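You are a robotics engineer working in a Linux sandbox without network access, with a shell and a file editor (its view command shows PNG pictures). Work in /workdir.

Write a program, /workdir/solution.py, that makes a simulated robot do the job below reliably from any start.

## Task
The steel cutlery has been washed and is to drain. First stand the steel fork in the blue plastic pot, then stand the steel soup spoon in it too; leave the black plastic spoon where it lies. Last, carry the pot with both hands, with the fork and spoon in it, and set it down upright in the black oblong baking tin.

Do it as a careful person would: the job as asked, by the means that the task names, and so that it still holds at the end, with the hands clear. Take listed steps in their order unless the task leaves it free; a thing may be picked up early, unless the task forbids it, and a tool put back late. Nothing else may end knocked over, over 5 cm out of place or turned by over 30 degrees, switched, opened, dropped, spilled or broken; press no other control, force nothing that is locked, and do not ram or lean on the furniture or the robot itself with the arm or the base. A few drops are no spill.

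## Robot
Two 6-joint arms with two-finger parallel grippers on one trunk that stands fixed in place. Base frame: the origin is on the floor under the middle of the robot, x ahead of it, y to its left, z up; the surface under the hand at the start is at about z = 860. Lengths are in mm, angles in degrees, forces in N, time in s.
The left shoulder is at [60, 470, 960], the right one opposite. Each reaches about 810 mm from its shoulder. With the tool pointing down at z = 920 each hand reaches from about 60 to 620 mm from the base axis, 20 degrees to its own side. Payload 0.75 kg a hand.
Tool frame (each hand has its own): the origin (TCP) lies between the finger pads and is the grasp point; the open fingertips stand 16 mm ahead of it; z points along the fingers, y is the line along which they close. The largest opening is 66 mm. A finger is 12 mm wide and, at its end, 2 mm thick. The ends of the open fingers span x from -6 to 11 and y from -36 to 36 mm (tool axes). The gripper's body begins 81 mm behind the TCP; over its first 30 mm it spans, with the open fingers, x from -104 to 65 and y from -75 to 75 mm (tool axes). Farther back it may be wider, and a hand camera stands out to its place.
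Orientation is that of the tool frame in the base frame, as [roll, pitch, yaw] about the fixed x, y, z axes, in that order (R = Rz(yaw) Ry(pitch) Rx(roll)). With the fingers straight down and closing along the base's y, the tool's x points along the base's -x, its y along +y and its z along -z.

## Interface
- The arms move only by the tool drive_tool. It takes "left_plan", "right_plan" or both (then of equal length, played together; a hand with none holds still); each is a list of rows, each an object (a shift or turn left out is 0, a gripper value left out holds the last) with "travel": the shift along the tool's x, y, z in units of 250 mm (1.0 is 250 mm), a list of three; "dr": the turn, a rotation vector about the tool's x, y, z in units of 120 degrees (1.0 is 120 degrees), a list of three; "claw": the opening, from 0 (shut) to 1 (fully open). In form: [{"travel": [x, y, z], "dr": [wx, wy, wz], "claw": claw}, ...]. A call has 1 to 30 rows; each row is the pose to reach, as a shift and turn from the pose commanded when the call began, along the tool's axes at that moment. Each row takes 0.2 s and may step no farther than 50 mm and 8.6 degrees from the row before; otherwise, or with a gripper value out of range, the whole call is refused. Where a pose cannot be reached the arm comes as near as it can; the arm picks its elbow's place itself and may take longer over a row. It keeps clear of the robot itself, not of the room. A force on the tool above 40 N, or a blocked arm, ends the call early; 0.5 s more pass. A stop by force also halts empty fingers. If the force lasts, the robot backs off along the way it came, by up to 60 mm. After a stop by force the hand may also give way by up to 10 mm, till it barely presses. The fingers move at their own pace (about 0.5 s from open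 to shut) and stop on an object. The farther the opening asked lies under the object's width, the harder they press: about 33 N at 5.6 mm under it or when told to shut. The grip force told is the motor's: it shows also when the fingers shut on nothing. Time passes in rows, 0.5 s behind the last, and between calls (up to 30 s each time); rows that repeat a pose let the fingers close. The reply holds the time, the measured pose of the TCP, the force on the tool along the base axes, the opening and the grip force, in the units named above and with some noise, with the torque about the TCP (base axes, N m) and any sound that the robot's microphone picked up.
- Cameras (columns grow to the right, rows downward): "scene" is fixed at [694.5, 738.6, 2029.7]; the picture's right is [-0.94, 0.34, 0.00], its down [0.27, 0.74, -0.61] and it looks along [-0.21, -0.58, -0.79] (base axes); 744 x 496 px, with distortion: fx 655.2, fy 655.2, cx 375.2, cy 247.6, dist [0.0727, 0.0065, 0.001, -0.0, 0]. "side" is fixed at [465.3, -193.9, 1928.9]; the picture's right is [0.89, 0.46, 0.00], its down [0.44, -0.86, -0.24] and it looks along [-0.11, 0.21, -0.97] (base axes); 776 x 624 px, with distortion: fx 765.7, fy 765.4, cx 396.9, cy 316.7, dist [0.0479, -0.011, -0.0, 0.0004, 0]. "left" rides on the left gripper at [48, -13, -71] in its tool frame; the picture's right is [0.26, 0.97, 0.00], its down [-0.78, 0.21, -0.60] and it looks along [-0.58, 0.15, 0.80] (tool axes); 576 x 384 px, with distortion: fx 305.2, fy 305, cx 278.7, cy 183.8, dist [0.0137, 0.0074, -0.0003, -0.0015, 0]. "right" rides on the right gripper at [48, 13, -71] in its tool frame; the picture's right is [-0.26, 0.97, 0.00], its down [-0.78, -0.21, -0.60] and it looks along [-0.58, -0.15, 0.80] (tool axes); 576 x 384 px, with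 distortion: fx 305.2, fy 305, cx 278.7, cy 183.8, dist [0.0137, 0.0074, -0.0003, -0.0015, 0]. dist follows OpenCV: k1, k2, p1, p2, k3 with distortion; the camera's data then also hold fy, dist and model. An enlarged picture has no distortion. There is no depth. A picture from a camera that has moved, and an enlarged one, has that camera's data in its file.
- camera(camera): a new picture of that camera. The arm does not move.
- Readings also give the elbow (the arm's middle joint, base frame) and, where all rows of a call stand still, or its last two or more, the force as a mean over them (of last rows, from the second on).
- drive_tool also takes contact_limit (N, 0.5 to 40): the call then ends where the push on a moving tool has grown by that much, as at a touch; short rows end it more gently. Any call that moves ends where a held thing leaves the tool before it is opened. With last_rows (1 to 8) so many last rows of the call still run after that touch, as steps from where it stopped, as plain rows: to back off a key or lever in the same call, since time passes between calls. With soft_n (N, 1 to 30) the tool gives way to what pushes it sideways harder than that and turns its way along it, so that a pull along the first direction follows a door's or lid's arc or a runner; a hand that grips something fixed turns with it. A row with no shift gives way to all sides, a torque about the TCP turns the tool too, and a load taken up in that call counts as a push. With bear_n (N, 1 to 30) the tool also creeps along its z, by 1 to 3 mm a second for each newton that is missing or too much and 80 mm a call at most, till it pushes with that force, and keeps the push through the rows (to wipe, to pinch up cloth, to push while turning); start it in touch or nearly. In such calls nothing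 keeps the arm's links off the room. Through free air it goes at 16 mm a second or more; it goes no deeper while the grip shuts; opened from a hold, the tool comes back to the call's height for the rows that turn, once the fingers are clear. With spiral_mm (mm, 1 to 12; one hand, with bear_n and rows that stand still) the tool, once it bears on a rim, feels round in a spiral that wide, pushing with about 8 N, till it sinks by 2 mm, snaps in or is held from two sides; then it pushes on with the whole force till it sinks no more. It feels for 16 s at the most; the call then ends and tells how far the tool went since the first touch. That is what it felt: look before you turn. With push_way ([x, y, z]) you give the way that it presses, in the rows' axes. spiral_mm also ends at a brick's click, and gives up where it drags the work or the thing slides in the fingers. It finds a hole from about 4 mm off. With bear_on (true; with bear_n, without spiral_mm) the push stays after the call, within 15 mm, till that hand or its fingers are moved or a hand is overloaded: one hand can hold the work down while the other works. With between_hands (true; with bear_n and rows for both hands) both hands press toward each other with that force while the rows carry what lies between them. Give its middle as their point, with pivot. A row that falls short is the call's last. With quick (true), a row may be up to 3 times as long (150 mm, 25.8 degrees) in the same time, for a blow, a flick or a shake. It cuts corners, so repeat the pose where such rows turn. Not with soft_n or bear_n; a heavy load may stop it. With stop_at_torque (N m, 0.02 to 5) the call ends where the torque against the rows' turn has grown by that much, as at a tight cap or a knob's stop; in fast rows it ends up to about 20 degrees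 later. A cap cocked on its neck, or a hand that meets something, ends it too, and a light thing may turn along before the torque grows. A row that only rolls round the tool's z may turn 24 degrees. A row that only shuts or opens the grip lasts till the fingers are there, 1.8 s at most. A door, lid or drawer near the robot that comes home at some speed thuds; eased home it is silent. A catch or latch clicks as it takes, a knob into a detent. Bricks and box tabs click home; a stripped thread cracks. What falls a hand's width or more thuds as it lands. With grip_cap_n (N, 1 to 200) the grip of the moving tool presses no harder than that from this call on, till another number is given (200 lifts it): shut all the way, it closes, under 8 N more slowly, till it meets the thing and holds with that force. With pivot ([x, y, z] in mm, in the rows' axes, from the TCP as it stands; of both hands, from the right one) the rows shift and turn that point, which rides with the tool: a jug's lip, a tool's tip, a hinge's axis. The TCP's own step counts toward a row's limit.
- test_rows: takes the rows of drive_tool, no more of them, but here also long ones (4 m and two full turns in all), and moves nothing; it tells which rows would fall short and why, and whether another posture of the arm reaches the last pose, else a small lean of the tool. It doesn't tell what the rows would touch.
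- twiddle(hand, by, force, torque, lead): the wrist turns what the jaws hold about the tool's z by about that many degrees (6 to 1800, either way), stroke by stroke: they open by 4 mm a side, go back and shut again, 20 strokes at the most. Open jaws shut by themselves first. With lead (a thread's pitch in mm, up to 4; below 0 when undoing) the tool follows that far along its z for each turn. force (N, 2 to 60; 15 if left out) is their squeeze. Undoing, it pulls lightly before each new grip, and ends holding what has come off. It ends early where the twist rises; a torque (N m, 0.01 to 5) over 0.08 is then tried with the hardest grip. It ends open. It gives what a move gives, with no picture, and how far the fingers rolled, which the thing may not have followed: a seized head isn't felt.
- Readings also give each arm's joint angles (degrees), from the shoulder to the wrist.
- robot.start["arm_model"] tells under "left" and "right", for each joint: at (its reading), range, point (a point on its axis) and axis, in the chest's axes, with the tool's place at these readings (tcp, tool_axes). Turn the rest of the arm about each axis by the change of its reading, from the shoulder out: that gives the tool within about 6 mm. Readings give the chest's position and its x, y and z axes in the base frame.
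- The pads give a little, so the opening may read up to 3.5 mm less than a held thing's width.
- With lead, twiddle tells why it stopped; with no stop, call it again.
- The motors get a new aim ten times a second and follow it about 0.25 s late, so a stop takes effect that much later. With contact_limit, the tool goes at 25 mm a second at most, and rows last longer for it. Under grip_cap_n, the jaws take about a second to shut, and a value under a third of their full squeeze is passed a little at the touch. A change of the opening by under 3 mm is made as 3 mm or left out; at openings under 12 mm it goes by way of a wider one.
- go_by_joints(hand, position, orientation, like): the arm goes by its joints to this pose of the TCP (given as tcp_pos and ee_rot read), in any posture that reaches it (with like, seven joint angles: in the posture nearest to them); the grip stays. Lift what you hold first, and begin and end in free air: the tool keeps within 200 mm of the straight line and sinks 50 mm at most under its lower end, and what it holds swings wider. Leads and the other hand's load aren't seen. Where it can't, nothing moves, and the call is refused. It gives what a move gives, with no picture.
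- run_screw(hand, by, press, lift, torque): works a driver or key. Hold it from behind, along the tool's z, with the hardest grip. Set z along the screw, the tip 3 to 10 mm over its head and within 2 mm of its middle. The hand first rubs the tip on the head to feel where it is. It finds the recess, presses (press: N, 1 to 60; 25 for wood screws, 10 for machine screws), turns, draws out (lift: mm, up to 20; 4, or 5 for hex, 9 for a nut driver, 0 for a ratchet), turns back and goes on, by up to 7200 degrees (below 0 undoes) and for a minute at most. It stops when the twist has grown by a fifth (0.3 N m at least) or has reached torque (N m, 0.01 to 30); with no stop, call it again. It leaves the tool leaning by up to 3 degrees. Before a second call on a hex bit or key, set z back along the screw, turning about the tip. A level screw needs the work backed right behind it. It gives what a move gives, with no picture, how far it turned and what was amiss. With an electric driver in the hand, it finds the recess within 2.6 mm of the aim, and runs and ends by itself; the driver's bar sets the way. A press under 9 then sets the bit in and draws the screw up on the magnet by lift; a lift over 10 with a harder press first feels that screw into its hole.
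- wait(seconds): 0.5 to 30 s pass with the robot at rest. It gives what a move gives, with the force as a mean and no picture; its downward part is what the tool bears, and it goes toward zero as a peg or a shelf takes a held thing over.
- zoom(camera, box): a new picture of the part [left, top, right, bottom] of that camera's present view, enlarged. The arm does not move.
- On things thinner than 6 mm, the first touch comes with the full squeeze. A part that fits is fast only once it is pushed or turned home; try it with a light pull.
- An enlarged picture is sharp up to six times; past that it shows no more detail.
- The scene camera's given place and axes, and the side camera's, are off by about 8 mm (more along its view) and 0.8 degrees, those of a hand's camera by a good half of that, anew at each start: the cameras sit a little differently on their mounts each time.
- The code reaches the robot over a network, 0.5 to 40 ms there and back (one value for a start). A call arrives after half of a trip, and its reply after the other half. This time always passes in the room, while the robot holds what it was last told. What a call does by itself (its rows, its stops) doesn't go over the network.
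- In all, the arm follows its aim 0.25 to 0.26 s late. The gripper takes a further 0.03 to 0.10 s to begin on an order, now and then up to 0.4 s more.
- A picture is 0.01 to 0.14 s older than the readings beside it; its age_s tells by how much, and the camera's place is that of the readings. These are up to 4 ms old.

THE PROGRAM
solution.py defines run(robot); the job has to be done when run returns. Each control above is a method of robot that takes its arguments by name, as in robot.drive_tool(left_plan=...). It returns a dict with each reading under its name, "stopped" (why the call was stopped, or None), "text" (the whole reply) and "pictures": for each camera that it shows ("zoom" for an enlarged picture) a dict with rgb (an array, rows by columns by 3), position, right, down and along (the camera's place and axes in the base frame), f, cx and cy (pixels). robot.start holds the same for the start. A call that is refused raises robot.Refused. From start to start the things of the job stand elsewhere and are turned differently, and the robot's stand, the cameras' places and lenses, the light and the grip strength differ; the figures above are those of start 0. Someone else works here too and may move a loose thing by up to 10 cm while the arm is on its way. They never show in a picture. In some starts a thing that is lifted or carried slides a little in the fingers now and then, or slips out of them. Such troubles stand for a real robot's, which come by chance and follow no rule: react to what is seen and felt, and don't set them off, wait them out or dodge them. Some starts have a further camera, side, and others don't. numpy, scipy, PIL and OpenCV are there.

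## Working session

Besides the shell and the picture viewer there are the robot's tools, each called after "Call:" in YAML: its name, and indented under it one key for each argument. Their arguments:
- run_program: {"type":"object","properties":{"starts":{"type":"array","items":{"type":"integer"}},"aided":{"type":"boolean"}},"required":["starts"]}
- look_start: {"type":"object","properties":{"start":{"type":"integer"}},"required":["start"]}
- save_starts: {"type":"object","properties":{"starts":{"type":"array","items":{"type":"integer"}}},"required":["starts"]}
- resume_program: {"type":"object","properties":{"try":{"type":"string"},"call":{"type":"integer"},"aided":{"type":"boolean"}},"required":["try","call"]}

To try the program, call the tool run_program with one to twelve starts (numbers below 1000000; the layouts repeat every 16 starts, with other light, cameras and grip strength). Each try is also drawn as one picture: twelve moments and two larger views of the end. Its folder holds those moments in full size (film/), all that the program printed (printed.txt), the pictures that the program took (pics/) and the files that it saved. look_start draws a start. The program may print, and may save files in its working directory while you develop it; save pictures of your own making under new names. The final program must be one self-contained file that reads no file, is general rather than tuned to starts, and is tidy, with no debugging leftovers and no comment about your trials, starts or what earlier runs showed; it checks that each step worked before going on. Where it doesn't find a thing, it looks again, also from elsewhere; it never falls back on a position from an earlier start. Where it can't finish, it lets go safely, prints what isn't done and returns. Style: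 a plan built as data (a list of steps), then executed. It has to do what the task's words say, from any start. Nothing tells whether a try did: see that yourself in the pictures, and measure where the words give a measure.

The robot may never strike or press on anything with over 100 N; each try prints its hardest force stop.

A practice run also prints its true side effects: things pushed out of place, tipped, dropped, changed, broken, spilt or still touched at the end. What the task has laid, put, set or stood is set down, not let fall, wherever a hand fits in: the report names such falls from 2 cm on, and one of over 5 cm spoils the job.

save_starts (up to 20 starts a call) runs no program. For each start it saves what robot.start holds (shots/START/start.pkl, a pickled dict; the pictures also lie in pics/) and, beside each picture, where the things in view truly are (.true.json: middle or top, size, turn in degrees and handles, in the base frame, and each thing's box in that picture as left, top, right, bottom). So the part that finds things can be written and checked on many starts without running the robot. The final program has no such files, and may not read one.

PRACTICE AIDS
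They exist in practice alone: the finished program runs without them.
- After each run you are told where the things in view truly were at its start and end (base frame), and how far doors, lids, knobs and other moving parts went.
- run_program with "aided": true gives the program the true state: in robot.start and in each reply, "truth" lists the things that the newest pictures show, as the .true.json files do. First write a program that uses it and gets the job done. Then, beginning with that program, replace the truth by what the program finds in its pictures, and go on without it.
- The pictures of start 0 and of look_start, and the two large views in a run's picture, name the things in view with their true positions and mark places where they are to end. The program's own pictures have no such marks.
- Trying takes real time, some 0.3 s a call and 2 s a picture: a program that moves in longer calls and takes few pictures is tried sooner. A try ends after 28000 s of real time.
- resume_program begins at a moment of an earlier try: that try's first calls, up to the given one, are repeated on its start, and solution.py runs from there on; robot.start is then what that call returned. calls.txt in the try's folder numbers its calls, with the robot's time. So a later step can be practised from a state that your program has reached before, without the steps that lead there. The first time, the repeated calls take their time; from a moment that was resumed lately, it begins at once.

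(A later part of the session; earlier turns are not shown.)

```bash
cd /workdir && cat src/a_head.py src/b_vision.py | head -700
```

```text
"""Stand the steel fork and the steel soup spoon in the blue pot, then carry the pot
with both hands into the baking tin.

The fixed cameras tell roughly where things are.  Every touch is then aimed with the
hand's own camera, because only that shares the errors of the arm's readings.
Lengths are in mm, angles in degrees, forces in N.
"""
from collections import Counter
from copy import copy
from dataclasses import dataclass, field, replace
from itertools import compress, product
from typing import Callable

import cv2
import numpy as np
from scipy.fft import irfft2, rfft2
from scipy.optimize import least_squares
from scipy.spatial import cKDTree
from scipy.spatial.transform import Rotation

COUNTER_Z = 860.0
WORK_AREA = (150.0, 780.0, -480.0, 520.0)      # x from, x to, y from, y to
PIECE_AREA = (90.0, *WORK_AREA[1:])            # a handle may jut out over the counter's edge
HANDS = ("left", "right")
UP = np.array([0.0, 0.0, 1.0])

PIECE_LENGTH = 190.0
PIECE_TOP = 5.0                                # a lying handle's upper face over the counter
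POT_HEIGHT = 115.0
POT_FLOOR = 7.0
POT_PROFILE = ((0.0, 39.8), (23.0, 43.0), (46.0, 45.3), (69.0, 46.8), (92.0, 47.7), (115.0, 47.5))
POT_RIDGES = ((26.5, 44.0), (53.0, 46.4), (79.0, 47.9))
POT_RADIUS = 48.0
TIN_HALF = np.array([147.5, 117.5])
TIN_HEIGHT = 35.0
FINGERTIP = 16.0                               # ahead of the TCP
FULL_GAP = 66.0


class Setback(Exception):
    """A step did not work out as planned; it may be tried again."""


# ---------------------------------------------------------------- geometry

def turn(*rotvec):
    return Rotation.from_rotvec(np.radians(rotvec)).as_matrix()


def turn_of(matrix):
    return np.degrees(Rotation.from_matrix(matrix).as_rotvec())


def level(heading):
    """The level unit vector with this heading."""
    return np.array([np.cos(np.radians(heading)), np.sin(np.radians(heading)), 0.0])


def heading_of(vector):
    return float(np.degrees(np.arctan2(vector[1], vector[0])))


def wrapped(angle):
    return (angle + 180.0) % 360.0 - 180.0


def norm(vector, axis=-1):
    return np.linalg.norm(vector, axis=axis)


@dataclass
class Pose:
    at: np.ndarray
    axes: np.ndarray = field(default_factory=lambda: np.eye(3))

    def place(self, points):
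        return np.asarray(points, float) @ self.axes.T + self.at

    def then(self, other):
        return Pose(self.place(other.at), self.axes @ other.axes)

    def inverse(self):
        return Pose(-self.at @ self.axes, self.axes.T)

    def shifted(self, shift):
        return Pose(self.at + shift, self.axes)

    def toward(self, other, share):
        swing = turn(*turn_of(other.axes @ self.axes.T) * share)
        return Pose(self.at + (other.at - self.at) * share, swing @ self.axes)

    @property
    def heading(self):
        return heading_of(self.axes[:, 0])

    @property
    def tilt(self):
        return float(np.degrees(np.arccos(np.clip(self.axes[2, 2], -1.0, 1.0))))


def on_counter(x, y, heading=0.0, height=0.0):
    return Pose(np.array([x, y, COUNTER_Z + height]), turn(0, 0, heading))


def ring(radius, height, count=36):
    angles = np.linspace(0, 2 * np.pi, count, endpoint=False)
    return np.stack([radius * np.cos(angles), radius * np.sin(angles), np.full(count, height)], 1)


def rounded_box(half, corner, height):
    circle = ring(corner, height, 24) @ turn(0, 0, 7.5).T
    return circle + np.sign(circle) * [*(half - corner), 0.0]


def mirrored(side):
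    """A closed flat outline, anticlockwise, from the half of it that has y > 0."""
    side = np.asarray(side, float)
    return np.pad(np.vstack([side * [1, -1], side[::-1]]), ((0, 0), (0, 1)))


def bowl(middle, length, width):
    angles = np.radians(np.linspace(168, 6, 14))
    return list(zip(middle + length * np.cos(angles), width * np.sin(angles)))


# A piece of cutlery has its origin at the end of its handle and its x toward its head.
NECK = 134.0
HANDLE = [(0, 5.0), (2.5, 7.3), (38, 7.3), (NECK, 3.2)]
OUTLINES = {
    "fork": mirrored(HANDLE + [(150.5, 12.3), (159, 12.3), (190, 11.3)]),
    "spoon": mirrored(HANDLE + bowl(162, 28, 19.2)),
}
PIECE_PARTS = {kind: (points[points[:, 0] <= NECK], points[points[:, 0] >= NECK]) for kind, points in OUTLINES.items()}
# The pot and the tin have their origin in the middle of their foot.
POT_BODY = np.vstack([ring(radius, height) for height, radius in POT_PROFILE])
TIN_BODY = np.vstack([rounded_box(TIN_HALF, 25.0, TIN_HEIGHT), rounded_box(TIN_HALF - 4, 21.0, 2.0)])
# Sections through a finger, from its tip back: x from, x to, y from and y to (both beyond the pad), z.
FINGER_SECTIONS = ((-2.2, 8.4, 0.0, 0.2, 16.0), (-12.5, 14.4, 2.7, 13.6, -14.0), (-27.0, 23.0, 6.4, 32.0, -55.0))


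def finger_body(side, gap):
    return np.array([(x, side * (0.518 * gap + y), z) for *spans, z in FINGER_SECTIONS
                     for x in spans[:2] for y in spans[2:]])

# ---------------------------------------------------------------- vision

class View:
    """A picture together with the geometry of its camera."""

    def __init__(self, picture):
        self.rgb = np.asarray(picture["rgb"], np.float32)
        self.eye = np.array(picture["position"], float)
        self.axes = np.array([picture["right"], picture["down"], picture["along"]], float)
        self.focal = np.array([picture["f"], picture.get("fy", picture["f"])], float)
        self.middle = np.array([picture["cx"], picture["cy"]], float)
        self.dist = np.array(picture.get("dist", np.zeros(5)), float)
        self.clear = np.ones(self.rgb.shape[:2], np.float32)
        self.logs = np.log(cv2.GaussianBlur(self.rgb, (0, 0), 0.7) + 10.0)

    def project(self, points):
        local = (np.asarray(points, float) - self.eye) @ self.axes.T
        flat = np.clip(local[..., :2] / np.maximum(local[..., 2:], 1.0), -4.0, 4.0)
        x, y = flat[..., 0], flat[..., 1]
        k1, k2, p1, p2, k3 = self.dist
        r2 = np.minimum(x * x + y * y, 2.0)
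        gain = 1 + r2 * (k1 + r2 * (k2 + r2 * k3))
        bent = np.stack([x * gain + 2 * p1 * x * y + p2 * (r2 + 2 * x * x),
                         y * gain + 2 * p2 * x * y + p1 * (r2 + 2 * y * y)], -1)
        return bent * self.focal + self.middle

    def at_height(self, pixel, z):
        """Where the ray of a pixel meets the level plane at z."""
        flat = cv2.undistortPoints(np.array([[(pixel - self.middle) / self.focal]]), np.eye(3), self.dist)
        ray = np.append(flat.ravel(), 1.0) @ self.axes
        return self.eye + ray * (z - self.eye[2]) / ray[2]

    def scale_at(self, point):
        """Pixels to a millimetre at this point."""
        return self.focal[0] / max((point - self.eye) @ self.axes[2], 30.0)

    def silhouette(self, points):
        mask = np.zeros(self.clear.shape, np.uint8)
        cv2.fillConvexPoly(mask, cv2.convexHull(np.round(self.project(points)).astype(np.int32)), 1)
        return mask

    def hide(self, points, margin):
        """Leave out of account what a convex body covers, and so many pixels round it."""
        size = 2 * int(margin) + 1
        self.clear[cv2.dilate(self.silhouette(points), np.ones((size, size), np.uint8)) > 0] = 0.0

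    def without(self, bodies, margin):
        twin = copy(self)
        twin.clear = self.clear.copy()
        for points in bodies:
            twin.hide(points, margin)
        return twin

    def masked_like(self, other):
        twin = copy(self)
        twin.clear = self.clear * other.clear
        return twin

    def without_glare(self):
        """The view without the patches where the light bleaches the blue plastic."""
        red, _, blue = np.moveaxis(self.rgb, -1, 0)
        pale = ((blue > 190) & (red > 100) & (blue > red + 8)).astype(np.uint8)
        patches = cv2.morphologyEx(pale, cv2.MORPH_OPEN, np.ones((4, 4), np.uint8))
        twin = copy(self)
        twin.clear = self.clear * (1 - cv2.dilate(patches, np.ones((5, 5), np.uint8)))
        return twin


def sample(image, pixels):
    pixels = np.asarray(pixels, np.float32)
    return cv2.remap(image, pixels[..., 0], pixels[..., 1], cv2.INTER_LINEAR)


def is_blue(rgb):
    red, green, blue = np.moveaxis(rgb, -1, 0)
    return (blue > 1.45 * red + 12) & (green > 0.3 * blue) & (blue > 0.95 * green) & (blue > 40)


def is_orange(rgb):
    """Orange, or the yellow that it turns into where a bright picture cuts off its red."""
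    red, green, blue = np.moveaxis(rgb, -1, 0)
    return (red > 70) & ((green < 0.84 * red) | (red > 247)) & (green > 0.42 * red) & (blue < 0.88 * green)


# How much an edge looks like that of a thing, from the logarithms of the colours on its two sides.

def pot_edge(inside, outside):
    step = inside - outside
    bluer = (step[..., 2] - step[..., 0]) * (outside[..., 2] - outside[..., 0] < 0.45)
    brighter = step[..., 2] * (outside[..., 2] < 4.35) * (inside[..., 2] - inside[..., 0] > 0.7)
    return np.maximum(bluer, brighter).clip(0.0) * (inside[..., 2] > inside[..., 0] - 0.05)


def ridge_edge(inside, outside):
    return 2.5 * np.clip(inside[..., 1] - outside[..., 1], 0.0, 0.4) * (inside[..., 2] > inside[..., 0] + 0.2)


def dark_edge(inside, outside):
    return np.clip(outside.max(-1) - inside.max(-1), 0.0, None) * (inside.max(-1) < 4.95)


def steel_edge(inside, outside):
    step = inside - outside
    paler = (step[..., 1] - step[..., 0]) * (outside[..., 0] > 4.2)
    on_orange = (outside[..., 0] - outside[..., 1] > 0.14) & (outside[..., 0] > 4.4)
    bluer = (step[..., 2] - step[..., 1]) * (outside[..., 0] > 5.54) * (outside[..., 1] > 5.35)
    return np.max([4.0 * paler, 3.0 * bluer, 0.4 * norm(step) * ~on_orange], 0)


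def any_edge(inside, outside):
    return 1.5 * norm(inside - outside)


def border_points(view, pose, corners, count):
    """Points spread along a closed outline, in the thing's axes, each with a second one a little on."""
    ends = np.roll(corners, -1, 0)
    lengths = np.sqrt(norm(view.project(pose.place(ends)) - view.project(pose.place(corners)))
                      * norm(ends - corners)) + 1e-9
    reached = np.cumsum(lengths)
    marks = (np.arange(count) + 0.5) / count * reached[-1]
    edge = np.searchsorted(reached, marks)
    along = (ends - corners)[edge]
    points = ends[edge] - along * ((reached[edge] - marks) / lengths[edge])[:, None]
    return points, points + along / (norm(along)[:, None] + 1e-9) * 0.1


def body_border(body, count=160):
    def border(view, pose):
        hull = cv2.convexHull(view.project(pose.place(body)).astype(np.float32), returnPoints=False)
        return border_points(view, pose, body[hull.ravel()], count)
    return border


def piece_border(kind):
    def border(view, pose):
        corners = OUTLINES[kind]
        if (view.eye - pose.at) @ pose.axes[:, 2] > 0:
            corners = corners[::-1]
        return border_points(view, pose, corners, 220)
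    return border


def edge_profiles(view, pose, border, edge, reach):
    """The strength of the edge at each pixel step across a thing's border."""
    points, onward = border(view, pose)
    pixels = view.project(pose.place(points))
    along = view.project(pose.place(onward)) - pixels
    outward = along[:, ::-1] * [1, -1] / (norm(along)[:, None] + 1e-9)
    steps = np.arange(-reach - 2, reach + 3)
    lines = pixels[:, None] + steps[:, None] * outward[:, None]
    colours, clear = sample(view.logs, lines), sample(view.clear, lines) > 0.99
    strength = edge(colours[:, :-4], colours[:, 4:]) + edge(colours[:, 1:-3], colours[:, 3:-1])
    clear = clear[:, :-4] & clear[:, 4:]
    return points, pixels, outward, strength * clear, clear[:, reach]


@dataclass
class Fit:
    pose: Pose
    points: np.ndarray   # along the border, in the thing's axes
    clear: np.ndarray    # whether each is in clear view
    edges: np.ndarray    # how strong an edge the picture has there; 0 for none

    @property
    def seen(self):
        return self.clear.sum() / max(len(self.clear), 1)

    @property
    def support(self):
        return np.count_nonzero(self.edges[self.clear]) / max(self.clear.sum(), 1)

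    @property
    def contrast(self):
        return self.edges[self.clear].clip(0.0, 2.5).sum() / max(self.clear.sum(), 1)

    def part(self, chosen):
        return Fit(self.pose, self.points[chosen], self.clear[chosen], self.edges[chosen])

    def good(self, seen=0.35, support=0.6):
        return self.seen >= seen and self.support >= support


def best_of(fits, **least):
    """The pose of the best supported fit that is good, or None."""
    fit = max((fit for fit in fits if fit.good(**least)), key=lambda fit: fit.support ** 3 * fit.seen, default=None)
    return fit and fit.pose


def fit_outline(view, guess, border, edge, spread, reaches, pivot=(0.0, 0.0, 0.0)):
    """Fit a thing's border to the edges in a picture.

    spread: how far it may be from the guess, along and about its own axes at the pivot.
    reaches: how far to seek the edges in each round, in mm.
    """
    spread, pivot = np.array(spread, float), np.array(pivot, float)

    def posed(change):
        swing = turn(*change[3:] * spread[3:])
        return guess.then(Pose(pivot + change[:3] * spread[:3] - swing @ pivot, swing))

    change = np.zeros(6)
    scale = view.scale_at(guess.place(pivot))
    for reach_mm in reaches:
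        reach = max(int(round(reach_mm * scale)), 3)
        points, pixels, outward, strength, clear = edge_profiles(view, posed(change), border, edge, reach)
        steps = np.arange(-reach, reach + 1)
        best = np.argmax(strength / (1 + (steps / reach) ** 2), 1)
        edges = strength[np.arange(len(best)), best]
        found = edges > 0.3
        if found.sum() < 12:
            return Fit(guess, points, clear, 0.0 * edges)
        weights = strength[found] ** 2 * (np.abs(np.arange(len(steps)) - best[found, None]) <= 1)
        targets = pixels[found] + outward[found] * (weights @ steps / weights.sum(1))[:, None]

        def misses(change):
            gaps = view.project(posed(change).place(points[found])) - targets
            return (gaps * outward[found]).sum(1)

        def costs(change, slack=max(reach / 4, 1.0)):
            miss = misses(change) / slack
            return np.append(0.8 * np.sign(miss) * np.sqrt(np.log1p(miss * miss)), change)

        change = least_squares(costs, change, max_nfev=15).x
    met = found.copy()
    met[found] = np.abs(misses(change)) < max(1.6, 0.9 * scale)
    return Fit(posed(change), points, clear, edges * met)


class Overhead:
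    """What a view shows of a level plane, as a map with x down its rows and y along its columns."""

    def __init__(self, view, area, height, pitch):
        self.corner, self.pitch, self.height = np.array(area[::2]), pitch, height
        x, y = np.meshgrid(np.arange(*area[:2], pitch), np.arange(*area[2:], pitch), indexing="ij")
        pixels = view.project(np.stack([x, y, np.full_like(x, COUNTER_Z + height)], -1))
        self.rgb = sample(cv2.GaussianBlur(view.rgb, (0, 0), 0.7), pixels)
        self.clear = (sample(view.clear, pixels) > 0.99) & ~is_blue(self.rgb)

    def classes(self):
        """Maps of what is steel and of what is black: 1 where it is, -1 where it isn't, 0 where unknown.
        Steel is paler than the counter, bluer where that is bleached, and brighter than a dark ground."""
        logs = np.log(self.rgb + 8.0)
        tones = np.dstack([logs[..., 1] - logs[..., 0], logs[..., 1], logs[..., 2] - logs[..., 1]])
        bare = counter = is_orange(self.rgb) & self.clear
        if counter.sum() < 100:
            return np.zeros(bare.shape, np.float32), np.zeros(bare.shape, np.float32)
        for width in (25.0, 12.0, 8.0):
            weight = bare.astype(np.float32)[..., None]
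            total = cv2.GaussianBlur(np.dstack([tones * weight, weight]), (0, 0), width / self.pitch)
            usual = (total[..., :3] + 1e-3 * np.median(tones[counter], 0)) / (total[..., 3:] + 1e-3)
            paler, brighter, bluer = np.moveaxis(tones - usual, -1, 0)
            paler = np.where(usual[..., 0] > -0.2, np.maximum(paler, 0.6 * bluer), paler)
            bare = counter & (paler < 0.04)
        dark = np.clip((-0.62 - brighter) / 0.25, 0.0, 1.0)
        around = np.log(cv2.medianBlur(self.rgb[..., 1].astype(np.uint8), 2 * int(24 / self.pitch) + 1) + 8.0)
        on_dark = around < np.median(tones[counter, 1]) - 0.4
        steel = np.where(on_dark, (tones[..., 1] - around - 0.2) / 0.2, (paler - 0.03) / 0.05).clip(0, 1) * (1 - dark)
        return tuple(((2 * share - 1) * self.clear).astype(np.float32) for share in (steel, dark))

    def room_at(self, points):
        """How far the bare counter reaches round each point."""
        bare = (is_orange(self.rgb) & (np.maximum(*self.classes()) < 0)).astype(np.uint8)
        room = cv2.distanceTransform(cv2.morphologyEx(bare, cv2.MORPH_CLOSE, np.ones((3, 3))), cv2.DIST_L2, 3)
        return self.pitch * sample(room, (np.array(points)[..., :2] - self.corner)[..., ::-1] / self.pitch)

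    def search(self, evidence, outline, band, headings, keep=3):
        """The best places of a flat outline: evidence in a band within it and none in a band around."""
        middle = (outline.max(0) + outline.min(0)) / 2
        half = int((norm(outline - middle).max() + band) / self.pitch) + 2
        shape = [cv2.getOptimalDFTSize(size + half + 1) for size in np.maximum(evidence.shape, half)]
        spectrum = rfft2(evidence, shape)
        best = np.full(evidence.shape, -1.0, np.float32)
        best_heading = np.zeros(evidence.shape, np.float32)
        for heading in headings:
            corners = ((outline - middle) @ turn(0, 0, heading).T)[:, 1::-1] / self.pitch + half
            inside = np.zeros((2 * half + 1,) * 2, np.uint8)
            cv2.fillPoly(inside, [np.round(corners * 16).astype(np.int32)], 1, shift=4)
            within, around = (part * (cv2.distanceTransform(part, cv2.DIST_L2, 3) * self.pitch < band)
                              for part in (inside, 1 - inside))
            kernel = (within / within.sum() - around / around.sum()).astype(np.float32) / 2
            score = irfft2(spectrum * rfft2(kernel[::-1, ::-1], shape), shape)
            score = score[half:half + best.shape[0], half:half + best.shape[1]]
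            best_heading[score > best] = heading
            best = np.maximum(best, score)
        places = []
        for _ in range(keep):
            cell = np.unravel_index(best.argmax(), best.shape)
            centre = on_counter(*self.corner + np.array(cell) * self.pitch, best_heading[cell], self.height)
            places.append((float(best[cell]), centre.then(Pose(-middle * [1, 1, 0]))))
            cv2.circle(best, (int(cell[1]), int(cell[0])), int(45 / self.pitch), -1.0, -1)
        return places


def area_round(point, half):
    return point[0] - half, point[0] + half, point[1] - half, point[1] + half


def middle_of(piece):
    return piece.place([PIECE_LENGTH / 2, 0, 0])


def reversed_piece(piece):
    return piece.then(Pose(np.array([PIECE_LENGTH, 0.0, 0.0]), turn(0, 0, 180)))


def spot_pot(view):
    """Roughly where the pot stands: the blue patch over the counter that is nearest to its size."""
    mask = cv2.morphologyEx((is_blue(view.rgb) * view.clear).astype(np.uint8), cv2.MORPH_CLOSE,
                            np.ones((7, 7), np.uint8))
    _, _, stats, centres = cv2.connectedComponentsWithStats(mask)
    places = []
    for size, centre in zip(stats[1:, cv2.CC_STAT_AREA], centres[1:]):
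        x, y, _ = view.at_height(centre, COUNTER_Z + 0.58 * POT_HEIGHT)
        if size > 80 and WORK_AREA[0] < x < WORK_AREA[1] and WORK_AREA[2] < y < WORK_AREA[3]:
            pot = on_counter(x, y)
            share = size / max((view.silhouette(pot.place(POT_BODY)) * view.clear).sum(), 1)
            places.append((min(share, 1 / share), pot))
    share, pot = max(places, key=lambda place: place[0], default=(0.0, None))
    return pot if share > 0.3 else None


def fit_pot(view, guess, spread=(30, 30, 0.3, 0.1, 0.1, 0.01), reaches=(20, 12, 6, 3, 2)):
    return fit_outline(view, guess, body_border(POT_BODY), pot_edge, spread, reaches, (0, 0, POT_HEIGHT / 2))


def fit_ridged_pot(view, guess, spread, reaches, pivot=(0, 0, POT_HEIGHT / 2), count=160):
    """Fit the pot's outline together with the ridges across its near wall."""
    def border(view, pose):
        headings = heading_of(pose.inverse().place(view.eye)) + np.linspace(-55.0, 55.0, 24)
        ridges = ([level(heading + onward) * radius + UP * z for (z, radius), heading in product(POT_RIDGES, headings)]
                  for onward in (0.0, -0.1))
        return [np.vstack(parts) for parts in zip(body_border(POT_BODY, count)(view, pose), ridges)]

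    def edge(inside, outside):
        return np.vstack([pot_edge(inside[:count], outside[:count]), ridge_edge(inside[count:], outside[count:])])

    return fit_outline(view, guess, border, edge, spread, reaches, pivot)


def find_pot(view, support):
    """The pot, if it stands upright."""
    guess = spot_pot(view)
    return guess and best_of([fit_pot(view, guess)], seen=0.4, support=support)


def blueness(view, pots):
    """For each pose of the pot, by how many pixels the blue outweighs the rest within its outline."""
    worth = (2.0 * is_blue(view.rgb) - 1.0) * view.clear
    return np.array([worth[view.silhouette(pot.place(POT_BODY)) > 0].sum() for pot in pots])


def bluest_near(view, guess, stiffness):
    """The pot, shifted level so that its outline takes in the most blue; each square mm of shift costs some pixels."""
    best = np.zeros(3)
    for pitch in (14.0, 5.0, 2.0):
        shifts = best + pitch * np.array(list(product(range(-3, 4), range(-3, 4), [0])))
        best = shifts[np.argmax(blueness(view, map(guess.shifted, shifts)) - stiffness * norm(shifts) ** 2)]
    return guess.shifted(best)


def pot_near(view, guess, fit=fit_pot, heights=(), support=0.6):
    """The pot as a hand camera shows it near a guess, though the fingers hide much of it; or None."""
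    nearest, *others = (bluest_near(view, guess.shifted(UP * z), 0.03) for z in (0.0, *heights))
    seeds = [nearest.shifted(UP * z) for z in (0.0, -10.0, 10.0)] + others
    fits = [fit(view, seed, (12, 12, 10, 3, 3, 0.01), (9, 5, 3, 2, 1.5)) for seed in seeds]
    return best_of(fits, seen=0.15, support=support)


def pot_from_side(view, guess):
    """From the side a wrong height passes for a wrong distance, unless the ridges are heeded too."""
    return pot_near(view.without_glare(), guess, fit_ridged_pot, (-14.0, 14.0), 0.52)


def pot_by_rim(view, guess):
    """The pot from the bit of it that a hand sees from just over its mouth; the guess if no blue shows."""
    pot = bluest_near(view, guess, 0.5)
    return pot if blueness(view, [pot])[0] > 50.0 else guess


def pot_mismatch(view, pot):
    """The share of the pixels in and just around a pot's expected outline that gainsay it."""
    inner, outer, near = (view.silhouette(pot.place(POT_BODY * [scale, scale, 1.0])) * view.clear > 0
                          for scale in (0.72, 1.28, 2.0))
    warm = view.rgb[..., 0] > view.rgb[..., 2] + 25
    wrong = (inner & warm).sum() + (near & ~outer & is_blue(view.rgb)).sum()
    return wrong / (inner.sum() + 400.0)


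def new_over_rim(before, after, pot):
    """The area that has changed between two views of a fixed camera, where handles stand out of the pot."""
    crown = after.silhouette(pot.place(np.vstack([ring(POT_RADIUS, POT_HEIGHT), ring(85.0, 180.0)])))
    changed = (np.abs(after.logs - before.logs).max(-1) > 0.25).astype(np.uint8)
    changed = cv2.morphologyEx(changed, cv2.MORPH_OPEN, np.ones((2, 2), np.uint8))
    return (changed * crown * before.clear * after.clear).sum() / after.scale_at(pot.place(UP * POT_HEIGHT)) ** 2


def grounded(view, pose, height=0.0):
    """A fitted pose brought back to the counter, from which a camera's error along its view has taken it."""
    x, y, _ = view.at_height(view.project(pose.at), COUNTER_Z + height)
    return on_counter(x, y, pose.heading, height)


def fit_tin(view, guess, reaches=(14, 8, 4, 3)):
    fit = fit_outline(view, guess, body_border(TIN_BODY, 240), dark_edge, (20, 20, 4, 0.5, 0.5, 6), reaches)
    return replace(fit, pose=grounded(view, fit.pose))


def find_tin(view):
    """The tin, by its black rim on the counter."""
    overhead = Overhead(view, (WORK_AREA[0], WORK_AREA[1] + 80, *WORK_AREA[2:]), 0.7 * TIN_HEIGHT, 3.0)
    bright = overhead.rgb.max(-1)
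    counter = is_orange(overhead.rgb) & (bright > 0.6 * np.percentile(bright, 80))
    evidence = np.where(counter, -1.0, bright < 0.45 * np.percentile(bright, 80)) * overhead.clear
    places = overhead.search(evidence.astype(np.float32), rounded_box(TIN_HALF, 25.0, 0.0), 14.0, range(0, 180, 3))
    fits = [fit_tin(view, on_counter(tin.at[0] + x, tin.at[1] + y, tin.heading)) for score, tin in places
            for x, y in product((0, -18, 18), repeat=2) if score > max(0.2, 0.7 * places[0][0])]
    fit = max((fit for fit in fits if fit.good(0.35, 0.7)), key=lambda fit: fit.contrast, default=None)
    return fit and fit.pose


def piece_places(view, kind, area, pitch=1.5):
    """The places that look most like this piece of steel cutlery, best first."""
    overhead = Overhead(view, area, PIECE_TOP, pitch)
    places = overhead.search(overhead.classes()[0], OUTLINES[kind], 9.0, range(0, 360, 3), keep=6)
    return [piece for score, piece in places if score > 0.25]


def fit_piece(view, kind, guess, spread=(15, 15, 6, 2, 2, 8), reaches=(8, 4, 2, 1.5, 1.5), pivot=(60, 0, 0)):
    return fit_outline(view, guess, piece_border(kind), steel_edge, spread, reaches, pivot)


def is_steel(view, piece):
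    """Whether a piece's handle is too bright, against the counter beside it, to be of black plastic."""
    pixels = view.project(piece.place([np.linspace([8, y, 0], [110, y, 0], 30) for y in (0, -15, 15)]))
    clear = (sample(view.clear, pixels) > 0.99).all(0)
    middle, *sides = sample(view.logs, pixels)[:, clear, :2].mean(-1)
    return clear.sum() >= 8 and np.median(middle - np.mean(sides, 0)) > -0.68


def recognise(view, kind, guess, rivals, lead=0.04):
    """Fit a piece near the guess, either way round; None unless it fits well, and by this lead over its rivals."""
    def fitted(name):
        fits = [fit_piece(view, name, pose.then(Pose(np.array([x, 0.0, 0.0]))))
                for pose, x in product((guess, reversed_piece(guess)), (0.0, -10.0, 10.0))]
        return max(fits, key=lambda fit: fit.support)

    fit = fitted(kind)
    handle, end = (fit.part(fit.points[:, 0] < length) for length in (NECK, 3.0))
    plain = fit.good(0.5, 0.77) and handle.good(0.5, 0.9) and (end.seen < 0.5 or end.support > 0.5)
    if plain and is_steel(view, fit.pose) and all(fitted(rival).support < fit.support - lead for rival in rivals):
        return fit.pose
    return None


def clutter_beside(view, piece):
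    """Points of other things that lie beside a piece's handle, in the piece's axes."""
    overhead = Overhead(view, area_round(piece.place([50, 0, 0]), 90.0), PIECE_TOP, 1.5)
    covered = cv2.morphologyEx((np.maximum(*overhead.classes()) > 0).astype(np.uint8), cv2.MORPH_OPEN,
                               np.ones((3, 3), np.uint8))
    points = overhead.corner + np.argwhere(covered) * overhead.pitch
    points = (points - piece.at[:2]) @ turn(0, 0, piece.heading)[:2, :2]
    return points[np.abs(points[:, 1]) > 12.0]


def fit_fingers(view, tool, gap):
    """Where the tool is by the look of its fingertips."""
    def border(view, pose):
        parts = [body_border(finger_body(side, gap)[:8], 240)(view, pose) for side in (-1, 1)]
        points, onward = (np.vstack(part) for part in zip(*parts))
        return points[points[:, 2] > -10], onward[points[:, 2] > -10]

    fits = [fit_outline(view, tool.then(Pose(np.array([x, 0.0, z]))), border, dark_edge, (6, 4, 7, 0.3, 0.3, 0.4),
                        (8, 4, 2, 1, 1), (0, 0, FINGERTIP)) for x, z in ((0, 0), *product((-4, 4), (-7, 7)))]
    return max(fits, key=lambda fit: fit.support)
```

```bash
cd /workdir && cat src/c_arm.py
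```

```text
# ---------------------------------------------------------------- arms

def box_points(*spans, pitch=14.0):
    grids = [np.linspace(low, high, int(np.ceil((high - low) / pitch)) + 1) for low, high in spans]
    return np.array(list(product(*grids)))


# The hand without its fingers, in tool axes: rail, carriage, motor, housing and camera.
HAND_BODY = np.vstack([
    box_points((-22, 22), (-76, 76), (-102, -76)),
    box_points((-36, 33), (-40, 40), (-104, -90)),
    box_points((-38, 28), (-28, 28), (-200, -104), pitch=22),
    box_points((-116, -36), (-24, 24), (-142, -103), pitch=18),
    box_points((22, 66), (-23, 23), (-96, -68)),
])
LINK_RADIUS = 48.0
TOUCH_STEP = 1.6
TOUCH_FORCE = 11.0
STIFFNESS = np.array([2.8, 5.0, 6.0, 1.5, 2.5, 1.0])       # N m for a degree, shoulder to wrist


def hand_points(gap):
    fingers = [finger_body(side, gap).reshape(-1, 4, 3) for side in (-1, 1)]
    return np.vstack([HAND_BODY] + [np.linspace(a, b, 6).reshape(-1, 3)
                                    for finger in fingers for a, b in zip(finger, finger[1:])])


def about(axis, angle):
    c, s = np.cos(np.radians(angle)), np.sin(np.radians(angle))
    if axis == "z":
        return np.array([[c, -s, 0], [s, c, 0], [0, 0, 1]])
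    return np.array([[c, 0, s], [0, 1, 0], [-s, 0, c]])


def pointing(heading, pitch=0.0):
    """Tool axes with the fingers down and -x toward the heading, then swung toward it by pitch."""
    return about("z", heading) @ about("y", 180.0 - pitch)


class Arm:
    """One arm's kinematics, and what was last asked of it."""

    def __init__(self, hand, start):
        model = start["arm_model"][hand]
        chest = Pose(np.array(start["chest position"]), np.array(start["chest axes"]).T)
        shoulder, elbow, wrist, tcp = chest.place([model["point"][i] for i in (1, 3, 5)] + [model["tcp"]])
        self.hand, self.side = hand, 1.0 if hand == "right" else -1.0
        self.shoulder = shoulder
        self.upper, self.fore, self.tool = norm(elbow - shoulder), norm(wrist - elbow), norm(tcp - wrist)
        ahead = (elbow - shoulder) @ level(self.side * model["at"][0])
        self.crank = np.degrees(np.arctan2(ahead, (elbow - shoulder)[2])) - model["at"][1]
        self.limits = np.delete(np.array(model["range"]), 2, 0)
        self.read(start)
        self.forget_aim()

    def read(self, reply):
        axes = Rotation.from_euler("xyz", reply[self.hand + "_ee_rot"], degrees=True).as_matrix()
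        self.pose = Pose(np.array(reply[self.hand + "_tcp_pos"], float), axes)
        self.joints = np.delete(np.array(reply[self.hand + "_joint angles"], float), 2)
        self.gap = reply[self.hand + "_finger_gap"]
        self.force = np.array(reply[self.hand + "_contact_force"], float)

    def forget_aim(self):
        """After a stop the robot holds the arm where it is, against gravity alone."""
        self.aim, self.sense, self.push = self.joints, np.zeros(6), np.zeros(3)
        self.command = self.command_for(self.joints)

    def skeleton(self, joints):
        """The elbow, the wrist and the tool's pose."""
        waist = about("z", self.side * joints[0])
        elbow = self.shoulder + waist @ about("y", joints[1] + self.crank)[:, 2] * self.upper
        axes = waist @ about("y", joints[1] + joints[2])
        wrist = elbow + axes[:, 2] * self.fore
        axes = axes @ about("z", self.side * joints[3]) @ about("y", joints[4]) @ about("z", self.side * joints[5])
        return elbow, wrist, Pose(wrist + axes[:, 2] * self.tool, axes)

    def forward(self, joints):
        return self.skeleton(joints)[2]

    def stretch(self, pose):
        return norm(pose.at - pose.axes[:, 2] * self.tool - self.shoulder)

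    def inverse(self, pose):
        """The joint angles for a pose, elbow up and wrist bent forward; None where out of reach."""
        way = pose.at - pose.axes[:, 2] * self.tool - self.shoulder
        far = norm(way)
        if not 90.0 < far < self.upper + self.fore - 4.0:
            return None
        slope = np.arccos(way[2] / far)
        upper = slope - np.arccos((self.upper ** 2 + far ** 2 - self.fore ** 2) / (2 * self.upper * far))
        fore = slope + np.arccos((self.fore ** 2 + far ** 2 - self.upper ** 2) / (2 * self.fore * far))
        waist, upper, fore = heading_of(way), np.degrees(upper) - self.crank, np.degrees(fore)
        rest = (about("z", waist) @ about("y", fore)).T @ pose.axes
        roll, bend, spin = np.degrees([np.arctan2(rest[1, 2], rest[0, 2]), np.arccos(np.clip(rest[2, 2], -1, 1)),
                                       np.arctan2(rest[2, 1], -rest[2, 0])])
        return np.array([self.side * waist, upper, fore - upper, self.side * roll, bend, self.side * spin])

    def leeway(self, poses):
        """The fewest degrees that the joints keep from their limits and from a straight wrist."""
        joints = [self.inverse(pose) for pose in poses]
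        if any(each is None for each in joints) or np.abs(np.diff(joints, axis=0)).max(initial=0) > 90:
            return -90.0
        joints = np.array(joints)
        return min((joints - self.limits[:, 0]).min(), (self.limits[:, 1] - joints).min(), joints[:, 4].min() - 7)

    def lag(self, joints):
        """How far the joints rest from their command: sag by gravity, and friction against the last motion."""
        upper, fore = np.radians([joints[1] + self.crank, joints[1] + joints[2]])
        outward = self.forward(joints).axes[:, 2] @ level(self.side * joints[0])
        load = np.sin(upper) + 0.6 * np.sin(fore) + 0.1 * outward
        sag = np.array([0.0, 0.17 + 1.03 * load, 0.4, 0.0, 0.06, 0.0])
        friction = np.array([0.14, 0.52 + 0.52 * load, 0.37, 0.14, 0.22, 0.1])
        return sag - 0.92 * friction * self.sense

    def command_for(self, joints):
        """The pose to command so that the arm comes to these joint angles, pressing with self.push."""
        self.sense = np.clip(self.sense + (joints - self.aim) / 0.06, -1.0, 1.0)
        self.aim = joints
        offset = -self.lag(joints)
        if self.push.any():
            at = self.forward(joints).at
            levers = np.array([self.forward(joints + step).at - at for step in np.eye(6) * 0.1]) / np.radians(100.0)
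            offset += levers @ self.push / STIFFNESS
        return self.forward(np.clip(joints + offset, *self.limits.T))

    def line(self, goal, step):
        """Joint angles along the straight way from the present aim to a pose."""
        begin = self.forward(self.aim)
        count = int(max(norm(goal.at - begin.at) / step, norm(turn_of(goal.axes @ begin.axes.T)) / 5.0)) + 1
        path = [self.inverse(begin.toward(goal, share)) for share in np.linspace(0, 1, count + 1)[1:]]
        if any(joints is None for joints in path) or np.abs(np.diff([self.aim, *path], axis=0)).max() > 60:
            raise Setback(f"the {self.hand} hand cannot reach that far")
        return path

    def links(self, joints):
        elbow, wrist, _ = self.skeleton(joints)
        return np.vstack([np.linspace(self.shoulder, elbow, 8)[3:], np.linspace(elbow, wrist, 10)])

    def bodies(self):
        """Convex bodies that cover the arm and its hand as they are now."""
        elbow, wrist, _ = self.skeleton(self.joints)
        disc = ring(LINK_RADIUS, 0.0, 8)
        links = [np.vstack([begin + disc, end + disc]) for begin, end in ((self.shoulder, elbow), (elbow, wrist))]
        fingers = [finger_body(side, self.gap) for side in (-1, 1)]
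        return links + [self.pose.place(part) for part in (HAND_BODY, *fingers)]


@dataclass
class Room:
    """What is known to stand in the hands' way."""
    pot: Pose = None
    tin: Pose = None
    standing: dict = field(default_factory=dict)           # kind of piece: the heading of its lean

    def moved(self, motion):
        return replace(self, pot=self.pot and motion.then(self.pot), tin=self.tin and motion.then(self.tin))

    def clearance(self, points):
        gaps = [np.full(len(points), 200.0)]
        if self.pot is not None:
            local = points - self.pot.at
            gaps.append(outside(norm(local[:, :2]) - POT_RADIUS, local[:, 2] - POT_HEIGHT))
            for heading in self.standing.values():
                handle = np.linspace(level(heading) * 40 + UP * POT_HEIGHT, level(heading) * 72 + UP * 178, 5)
                gaps.append(norm(local[:, None] - handle).min(1) - 22.0)
        if self.tin is not None:
            local = self.tin.inverse().place(points)
            from_wall = np.abs(outside(*(np.abs(local[:, :2]) - TIN_HALF + 6.0).T)) - 6.0
            gaps.append(outside(from_wall, local[:, 2] - TIN_HEIGHT))
        return np.min(gaps, 0)


def outside(*excesses):
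    """The signed distance from a solid, from how far a point lies beyond each of its bounds."""
    excesses = np.stack(excesses, -1)
    return norm(np.maximum(excesses, 0.0)) + np.minimum(excesses.max(-1), 0.0)


class Rig:
    """The robot's two arms and its cameras."""

    def __init__(self, robot):
        self.robot = robot
        self.arms = {hand: Arm(hand, robot.start) for hand in HANDS}
        self.fixed_cameras = [name for name in ("scene", "side") if name in robot.start["pictures"]]
        self.wide = {name: View(robot.start["pictures"][name]) for name in self.fixed_cameras}
        self.mount_errors = {hand: [] for hand in HANDS}
        for hand, arm in self.arms.items():
            self.hand_view(arm, robot.start["pictures"][hand])

    def other(self, arm):
        return self.arms["left" if arm.hand == "right" else "right"]

    def drive(self, paths, claw=None, hold=1):
        """Play joint paths, one to an arm, together."""
        count = max(len(path) for path in paths.values())
        commands = {}
        for arm, path in paths.items():
            path = np.array([arm.aim, *path])
            marks = np.linspace(0, len(path) - 1, count + 1)
            path = np.array([np.interp(marks, np.arange(len(path)), column) for column in path.T]).T
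            first = path[0] + np.clip(path[1] - path[0], -0.13, 0.13)      # takes up the friction
            commands[arm] = [arm.command] + [arm.command_for(joints) for joints in (first, *path[1:])]
        rows = []
        for index in range(count + 1):
            steps = [poses[index].inverse().then(poses[index + 1]) for poses in commands.values()]
            parts = int(max(max(norm(step.at) / 45.0, norm(turn_of(step.axes)) / 8.0) for step in steps)) + 1
            rows += [{arm: poses[index].toward(poses[index + 1], (part + 1) / parts) for arm, poses in commands.items()}
                     for part in range(parts)]
        rows += rows[-1:] * hold
        for begin in range(0, len(rows), 30):
            self.send(rows[begin:begin + 30], {} if claw is None else {"claw": claw})

    def send(self, rows, fingers):
        plans = {}
        for arm in rows[0]:
            steps = [arm.command.inverse().then(row[arm]) for row in rows]
            plans[arm.hand + "_plan"] = [{"travel": (step.at / 250.0).tolist(),
                                          "dr": (turn_of(step.axes) / 120.0).tolist(), **fingers} for step in steps]
        reply = self.robot.drive_tool(**plans)
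        for arm in self.arms.values():
            arm.read(reply)
        for arm, pose in rows[-1].items():
            arm.command = pose
            if reply["stopped"]:
                arm.forget_aim()
        if reply["stopped"]:
            raise Setback(reply["stopped"])

    def move(self, goals, step=25.0, **options):
        """Go straight to a pose with each of these arms."""
        self.drive({arm: arm.line(goal, step) for arm, goal in goals.items()}, **options)

    def settle(self, goals, step=15.0, within=2.0, **options):
        """Go straight to the poses, and make up for what the readings show to be missing."""
        self.move(goals, step, **options)
        for _ in range(2):
            misses = {arm: goal.at - arm.pose.at for arm, goal in goals.items()}
            if max(norm(miss) for miss in misses.values()) < within:
                break
            self.move({arm: arm.forward(arm.aim).shifted(np.clip(miss, -6, 6)) for arm, miss in misses.items()})

    def grip(self, arms, claw):
        self.drive({arm: [arm.aim] for arm in arms}, claw=claw, hold=5)

    def lower_to_touch(self, arms, farthest):
        """Go down in small steps till the readings no longer follow, or the force rises; tells whether they did."""
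        heights, forces = [np.mean([arm.pose.at[2] for arm in arms])], []
        for _ in range(int(farthest / TOUCH_STEP)):
            self.move({arm: arm.forward(arm.aim).shifted(-TOUCH_STEP * UP) for arm in arms}, hold=0)
            heights.append(np.mean([arm.pose.at[2] for arm in arms]))
            forces.append(np.mean([arm.force[2] for arm in arms]))
            stalled = len(heights) > 3 and heights[-4] - heights[-1] < TOUCH_STEP
            if stalled or forces[-1] > np.median(forces[:3]) + TOUCH_FORCE:
                return True
        return False

    def hover(self, arm, height):
        """Lift off what the hand touches and come down again till it reads this much above it."""
        goal, touch_force = arm.pose.at[2] + height, arm.force[2]
        self.move({arm: arm.forward(arm.aim).shifted((height + 9.0) * UP)}, step=5.0, hold=0)
        for _ in range(10):
            above = arm.pose.at[2] - goal
            if above < 0.3 or arm.force[2] > max(touch_force, TOUCH_FORCE):
                break
            self.move({arm: arm.forward(arm.aim).shifted(-min(0.6 * above + 0.2, 3.0) * UP)}, hold=0)

    def rise(self, arm, height, **options):
        """Go straight up to this height, or as near to it as the joints allow."""
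        here = arm.forward(arm.aim)
        poses = [here.shifted(UP * lift) for lift in np.arange(height - here.at[2], 0.0, -15.0)]
        goal = next((pose for pose in poses if arm.leeway([pose]) > 3.0 and arm.stretch(pose) < 580.0), None)
        if goal is not None:
            self.move({arm: goal}, **options)

    def path_clearance(self, arm, path, room, load=()):
        """The least distance of the arm, its hand and its load from the room and from the other arm."""
        other = self.other(arm)
        bodies = ((cKDTree(other.forward(other.aim).place(hand_points(FULL_GAP))), 10.0),
                  (cKDTree(other.links(other.aim)), LINK_RADIUS + 10.0))
        shape = np.vstack([hand_points(arm.gap), *load])
        hand = np.vstack([arm.forward(joints).place(shape) for joints in path])
        links = np.vstack([arm.links(joints) for joints in path])
        gaps = []
        for points, radius in ((hand, 0.0), (links, LINK_RADIUS)):
            gaps += [room.clearance(points).min() - radius, points[:, 2].min() - COUNTER_Z - radius]
            gaps += [tree.query(points, distance_upper_bound=200.0)[0].min() - girth - radius for tree, girth in bodies]
        return min(gaps)

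    def route(self, arm, begin, end, room, load=()):
        """A path through joint space, arched as high as it needs to be, and its clearance."""
        span = np.abs(end - begin)
        count = int(max(span[:3].max() / 3.0, span[3:].sum() / 7.0, 3))
        shares = (1 - np.cos(np.linspace(0, np.pi, int(1.3 * count) + 1)))[:, None] / 2
        wanted = min(self.path_clearance(arm, [begin, end], room, load) - 3.0, 40.0)
        routes = []
        for arch in (0.0, 8.0, 16.0, 26.0):
            path = begin + (end - begin) * shares - arch * np.sqrt(np.sin(np.pi * shares).clip(0)) * np.eye(6)[1]
            path = np.clip(path, *(arm.limits + [2.0, -2.0]).T)
            routes.append((self.path_clearance(arm, path[::2], room, load), path[1:]))
            if routes[-1][0] >= wanted:
                break
        return max(routes, key=lambda route: route[0])

    def travel(self, arm, goal, room, load=(), **options):
        """Go through free air to a pose, however the wrist has to turn for it."""
        end = arm.inverse(goal)
        if end is None:
            raise Setback(f"the {arm.hand} hand cannot reach that far")
        clearance, path = self.route(arm, arm.aim, end, room, load)
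        if clearance < min(8.0, self.path_clearance(arm, [arm.aim], room, load) - 3.0):
            raise Setback(f"no clear way for the {arm.hand} hand")
        self.drive({arm: path}, **options)

    def anchor(self, arm):
        """Give the present command again as an absolute pose, so that no error stays in the relative ones."""
        angles = Rotation.from_matrix(arm.command.axes).as_euler("xyz", degrees=True)
        arm.read(self.robot.go_by_joints(hand=arm.hand, position=arm.command.at.tolist(), orientation=angles.tolist(),
                                         like=np.insert(arm.aim, 2, 0.0).tolist()))

    def look(self, camera):
        picture = self.robot.camera(camera=camera)["pictures"][camera]
        if camera in HANDS:
            return self.hand_view(self.arms[camera], picture)
        return View(picture).without([body for arm in self.arms.values() for body in arm.bodies()], 6)

    def look_closely(self, camera, points):
        """An enlarged picture of these points from a fixed camera; None if they are out of its view."""
        wide = self.wide[camera]
        pixels, size = wide.project(points), wide.clear.shape[::-1]
        low, high = np.clip([pixels.min(0), pixels.max(0)], 0, size).astype(int)
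        if (high - low).min() < 20:
            return None
        return View(self.robot.zoom(camera=camera, box=[*low.tolist(), *high.tolist()])["pictures"]["zoom"])

    def hand_view(self, arm, picture):
        """A hand camera's view, set right by where it shows the fingertips, with the fingers left out."""
        view, errors = View(picture), self.mount_errors[arm.hand]
        if arm.gap > 30.0 and len(errors) < 5:
            fit = fit_fingers(view, arm.pose, arm.gap)
            if fit.good(0.9, 0.93):
                errors.append(arm.pose.inverse().then(fit.pose).place([0, 0, FINGERTIP]) - [0, 0, FINGERTIP])
        if errors:
            view.eye -= arm.pose.axes @ np.median(errors, 0)
        for side in (-1, 1):
            view.hide(arm.pose.place(finger_body(side, arm.gap)), 6 if errors else 16)
        return view
```

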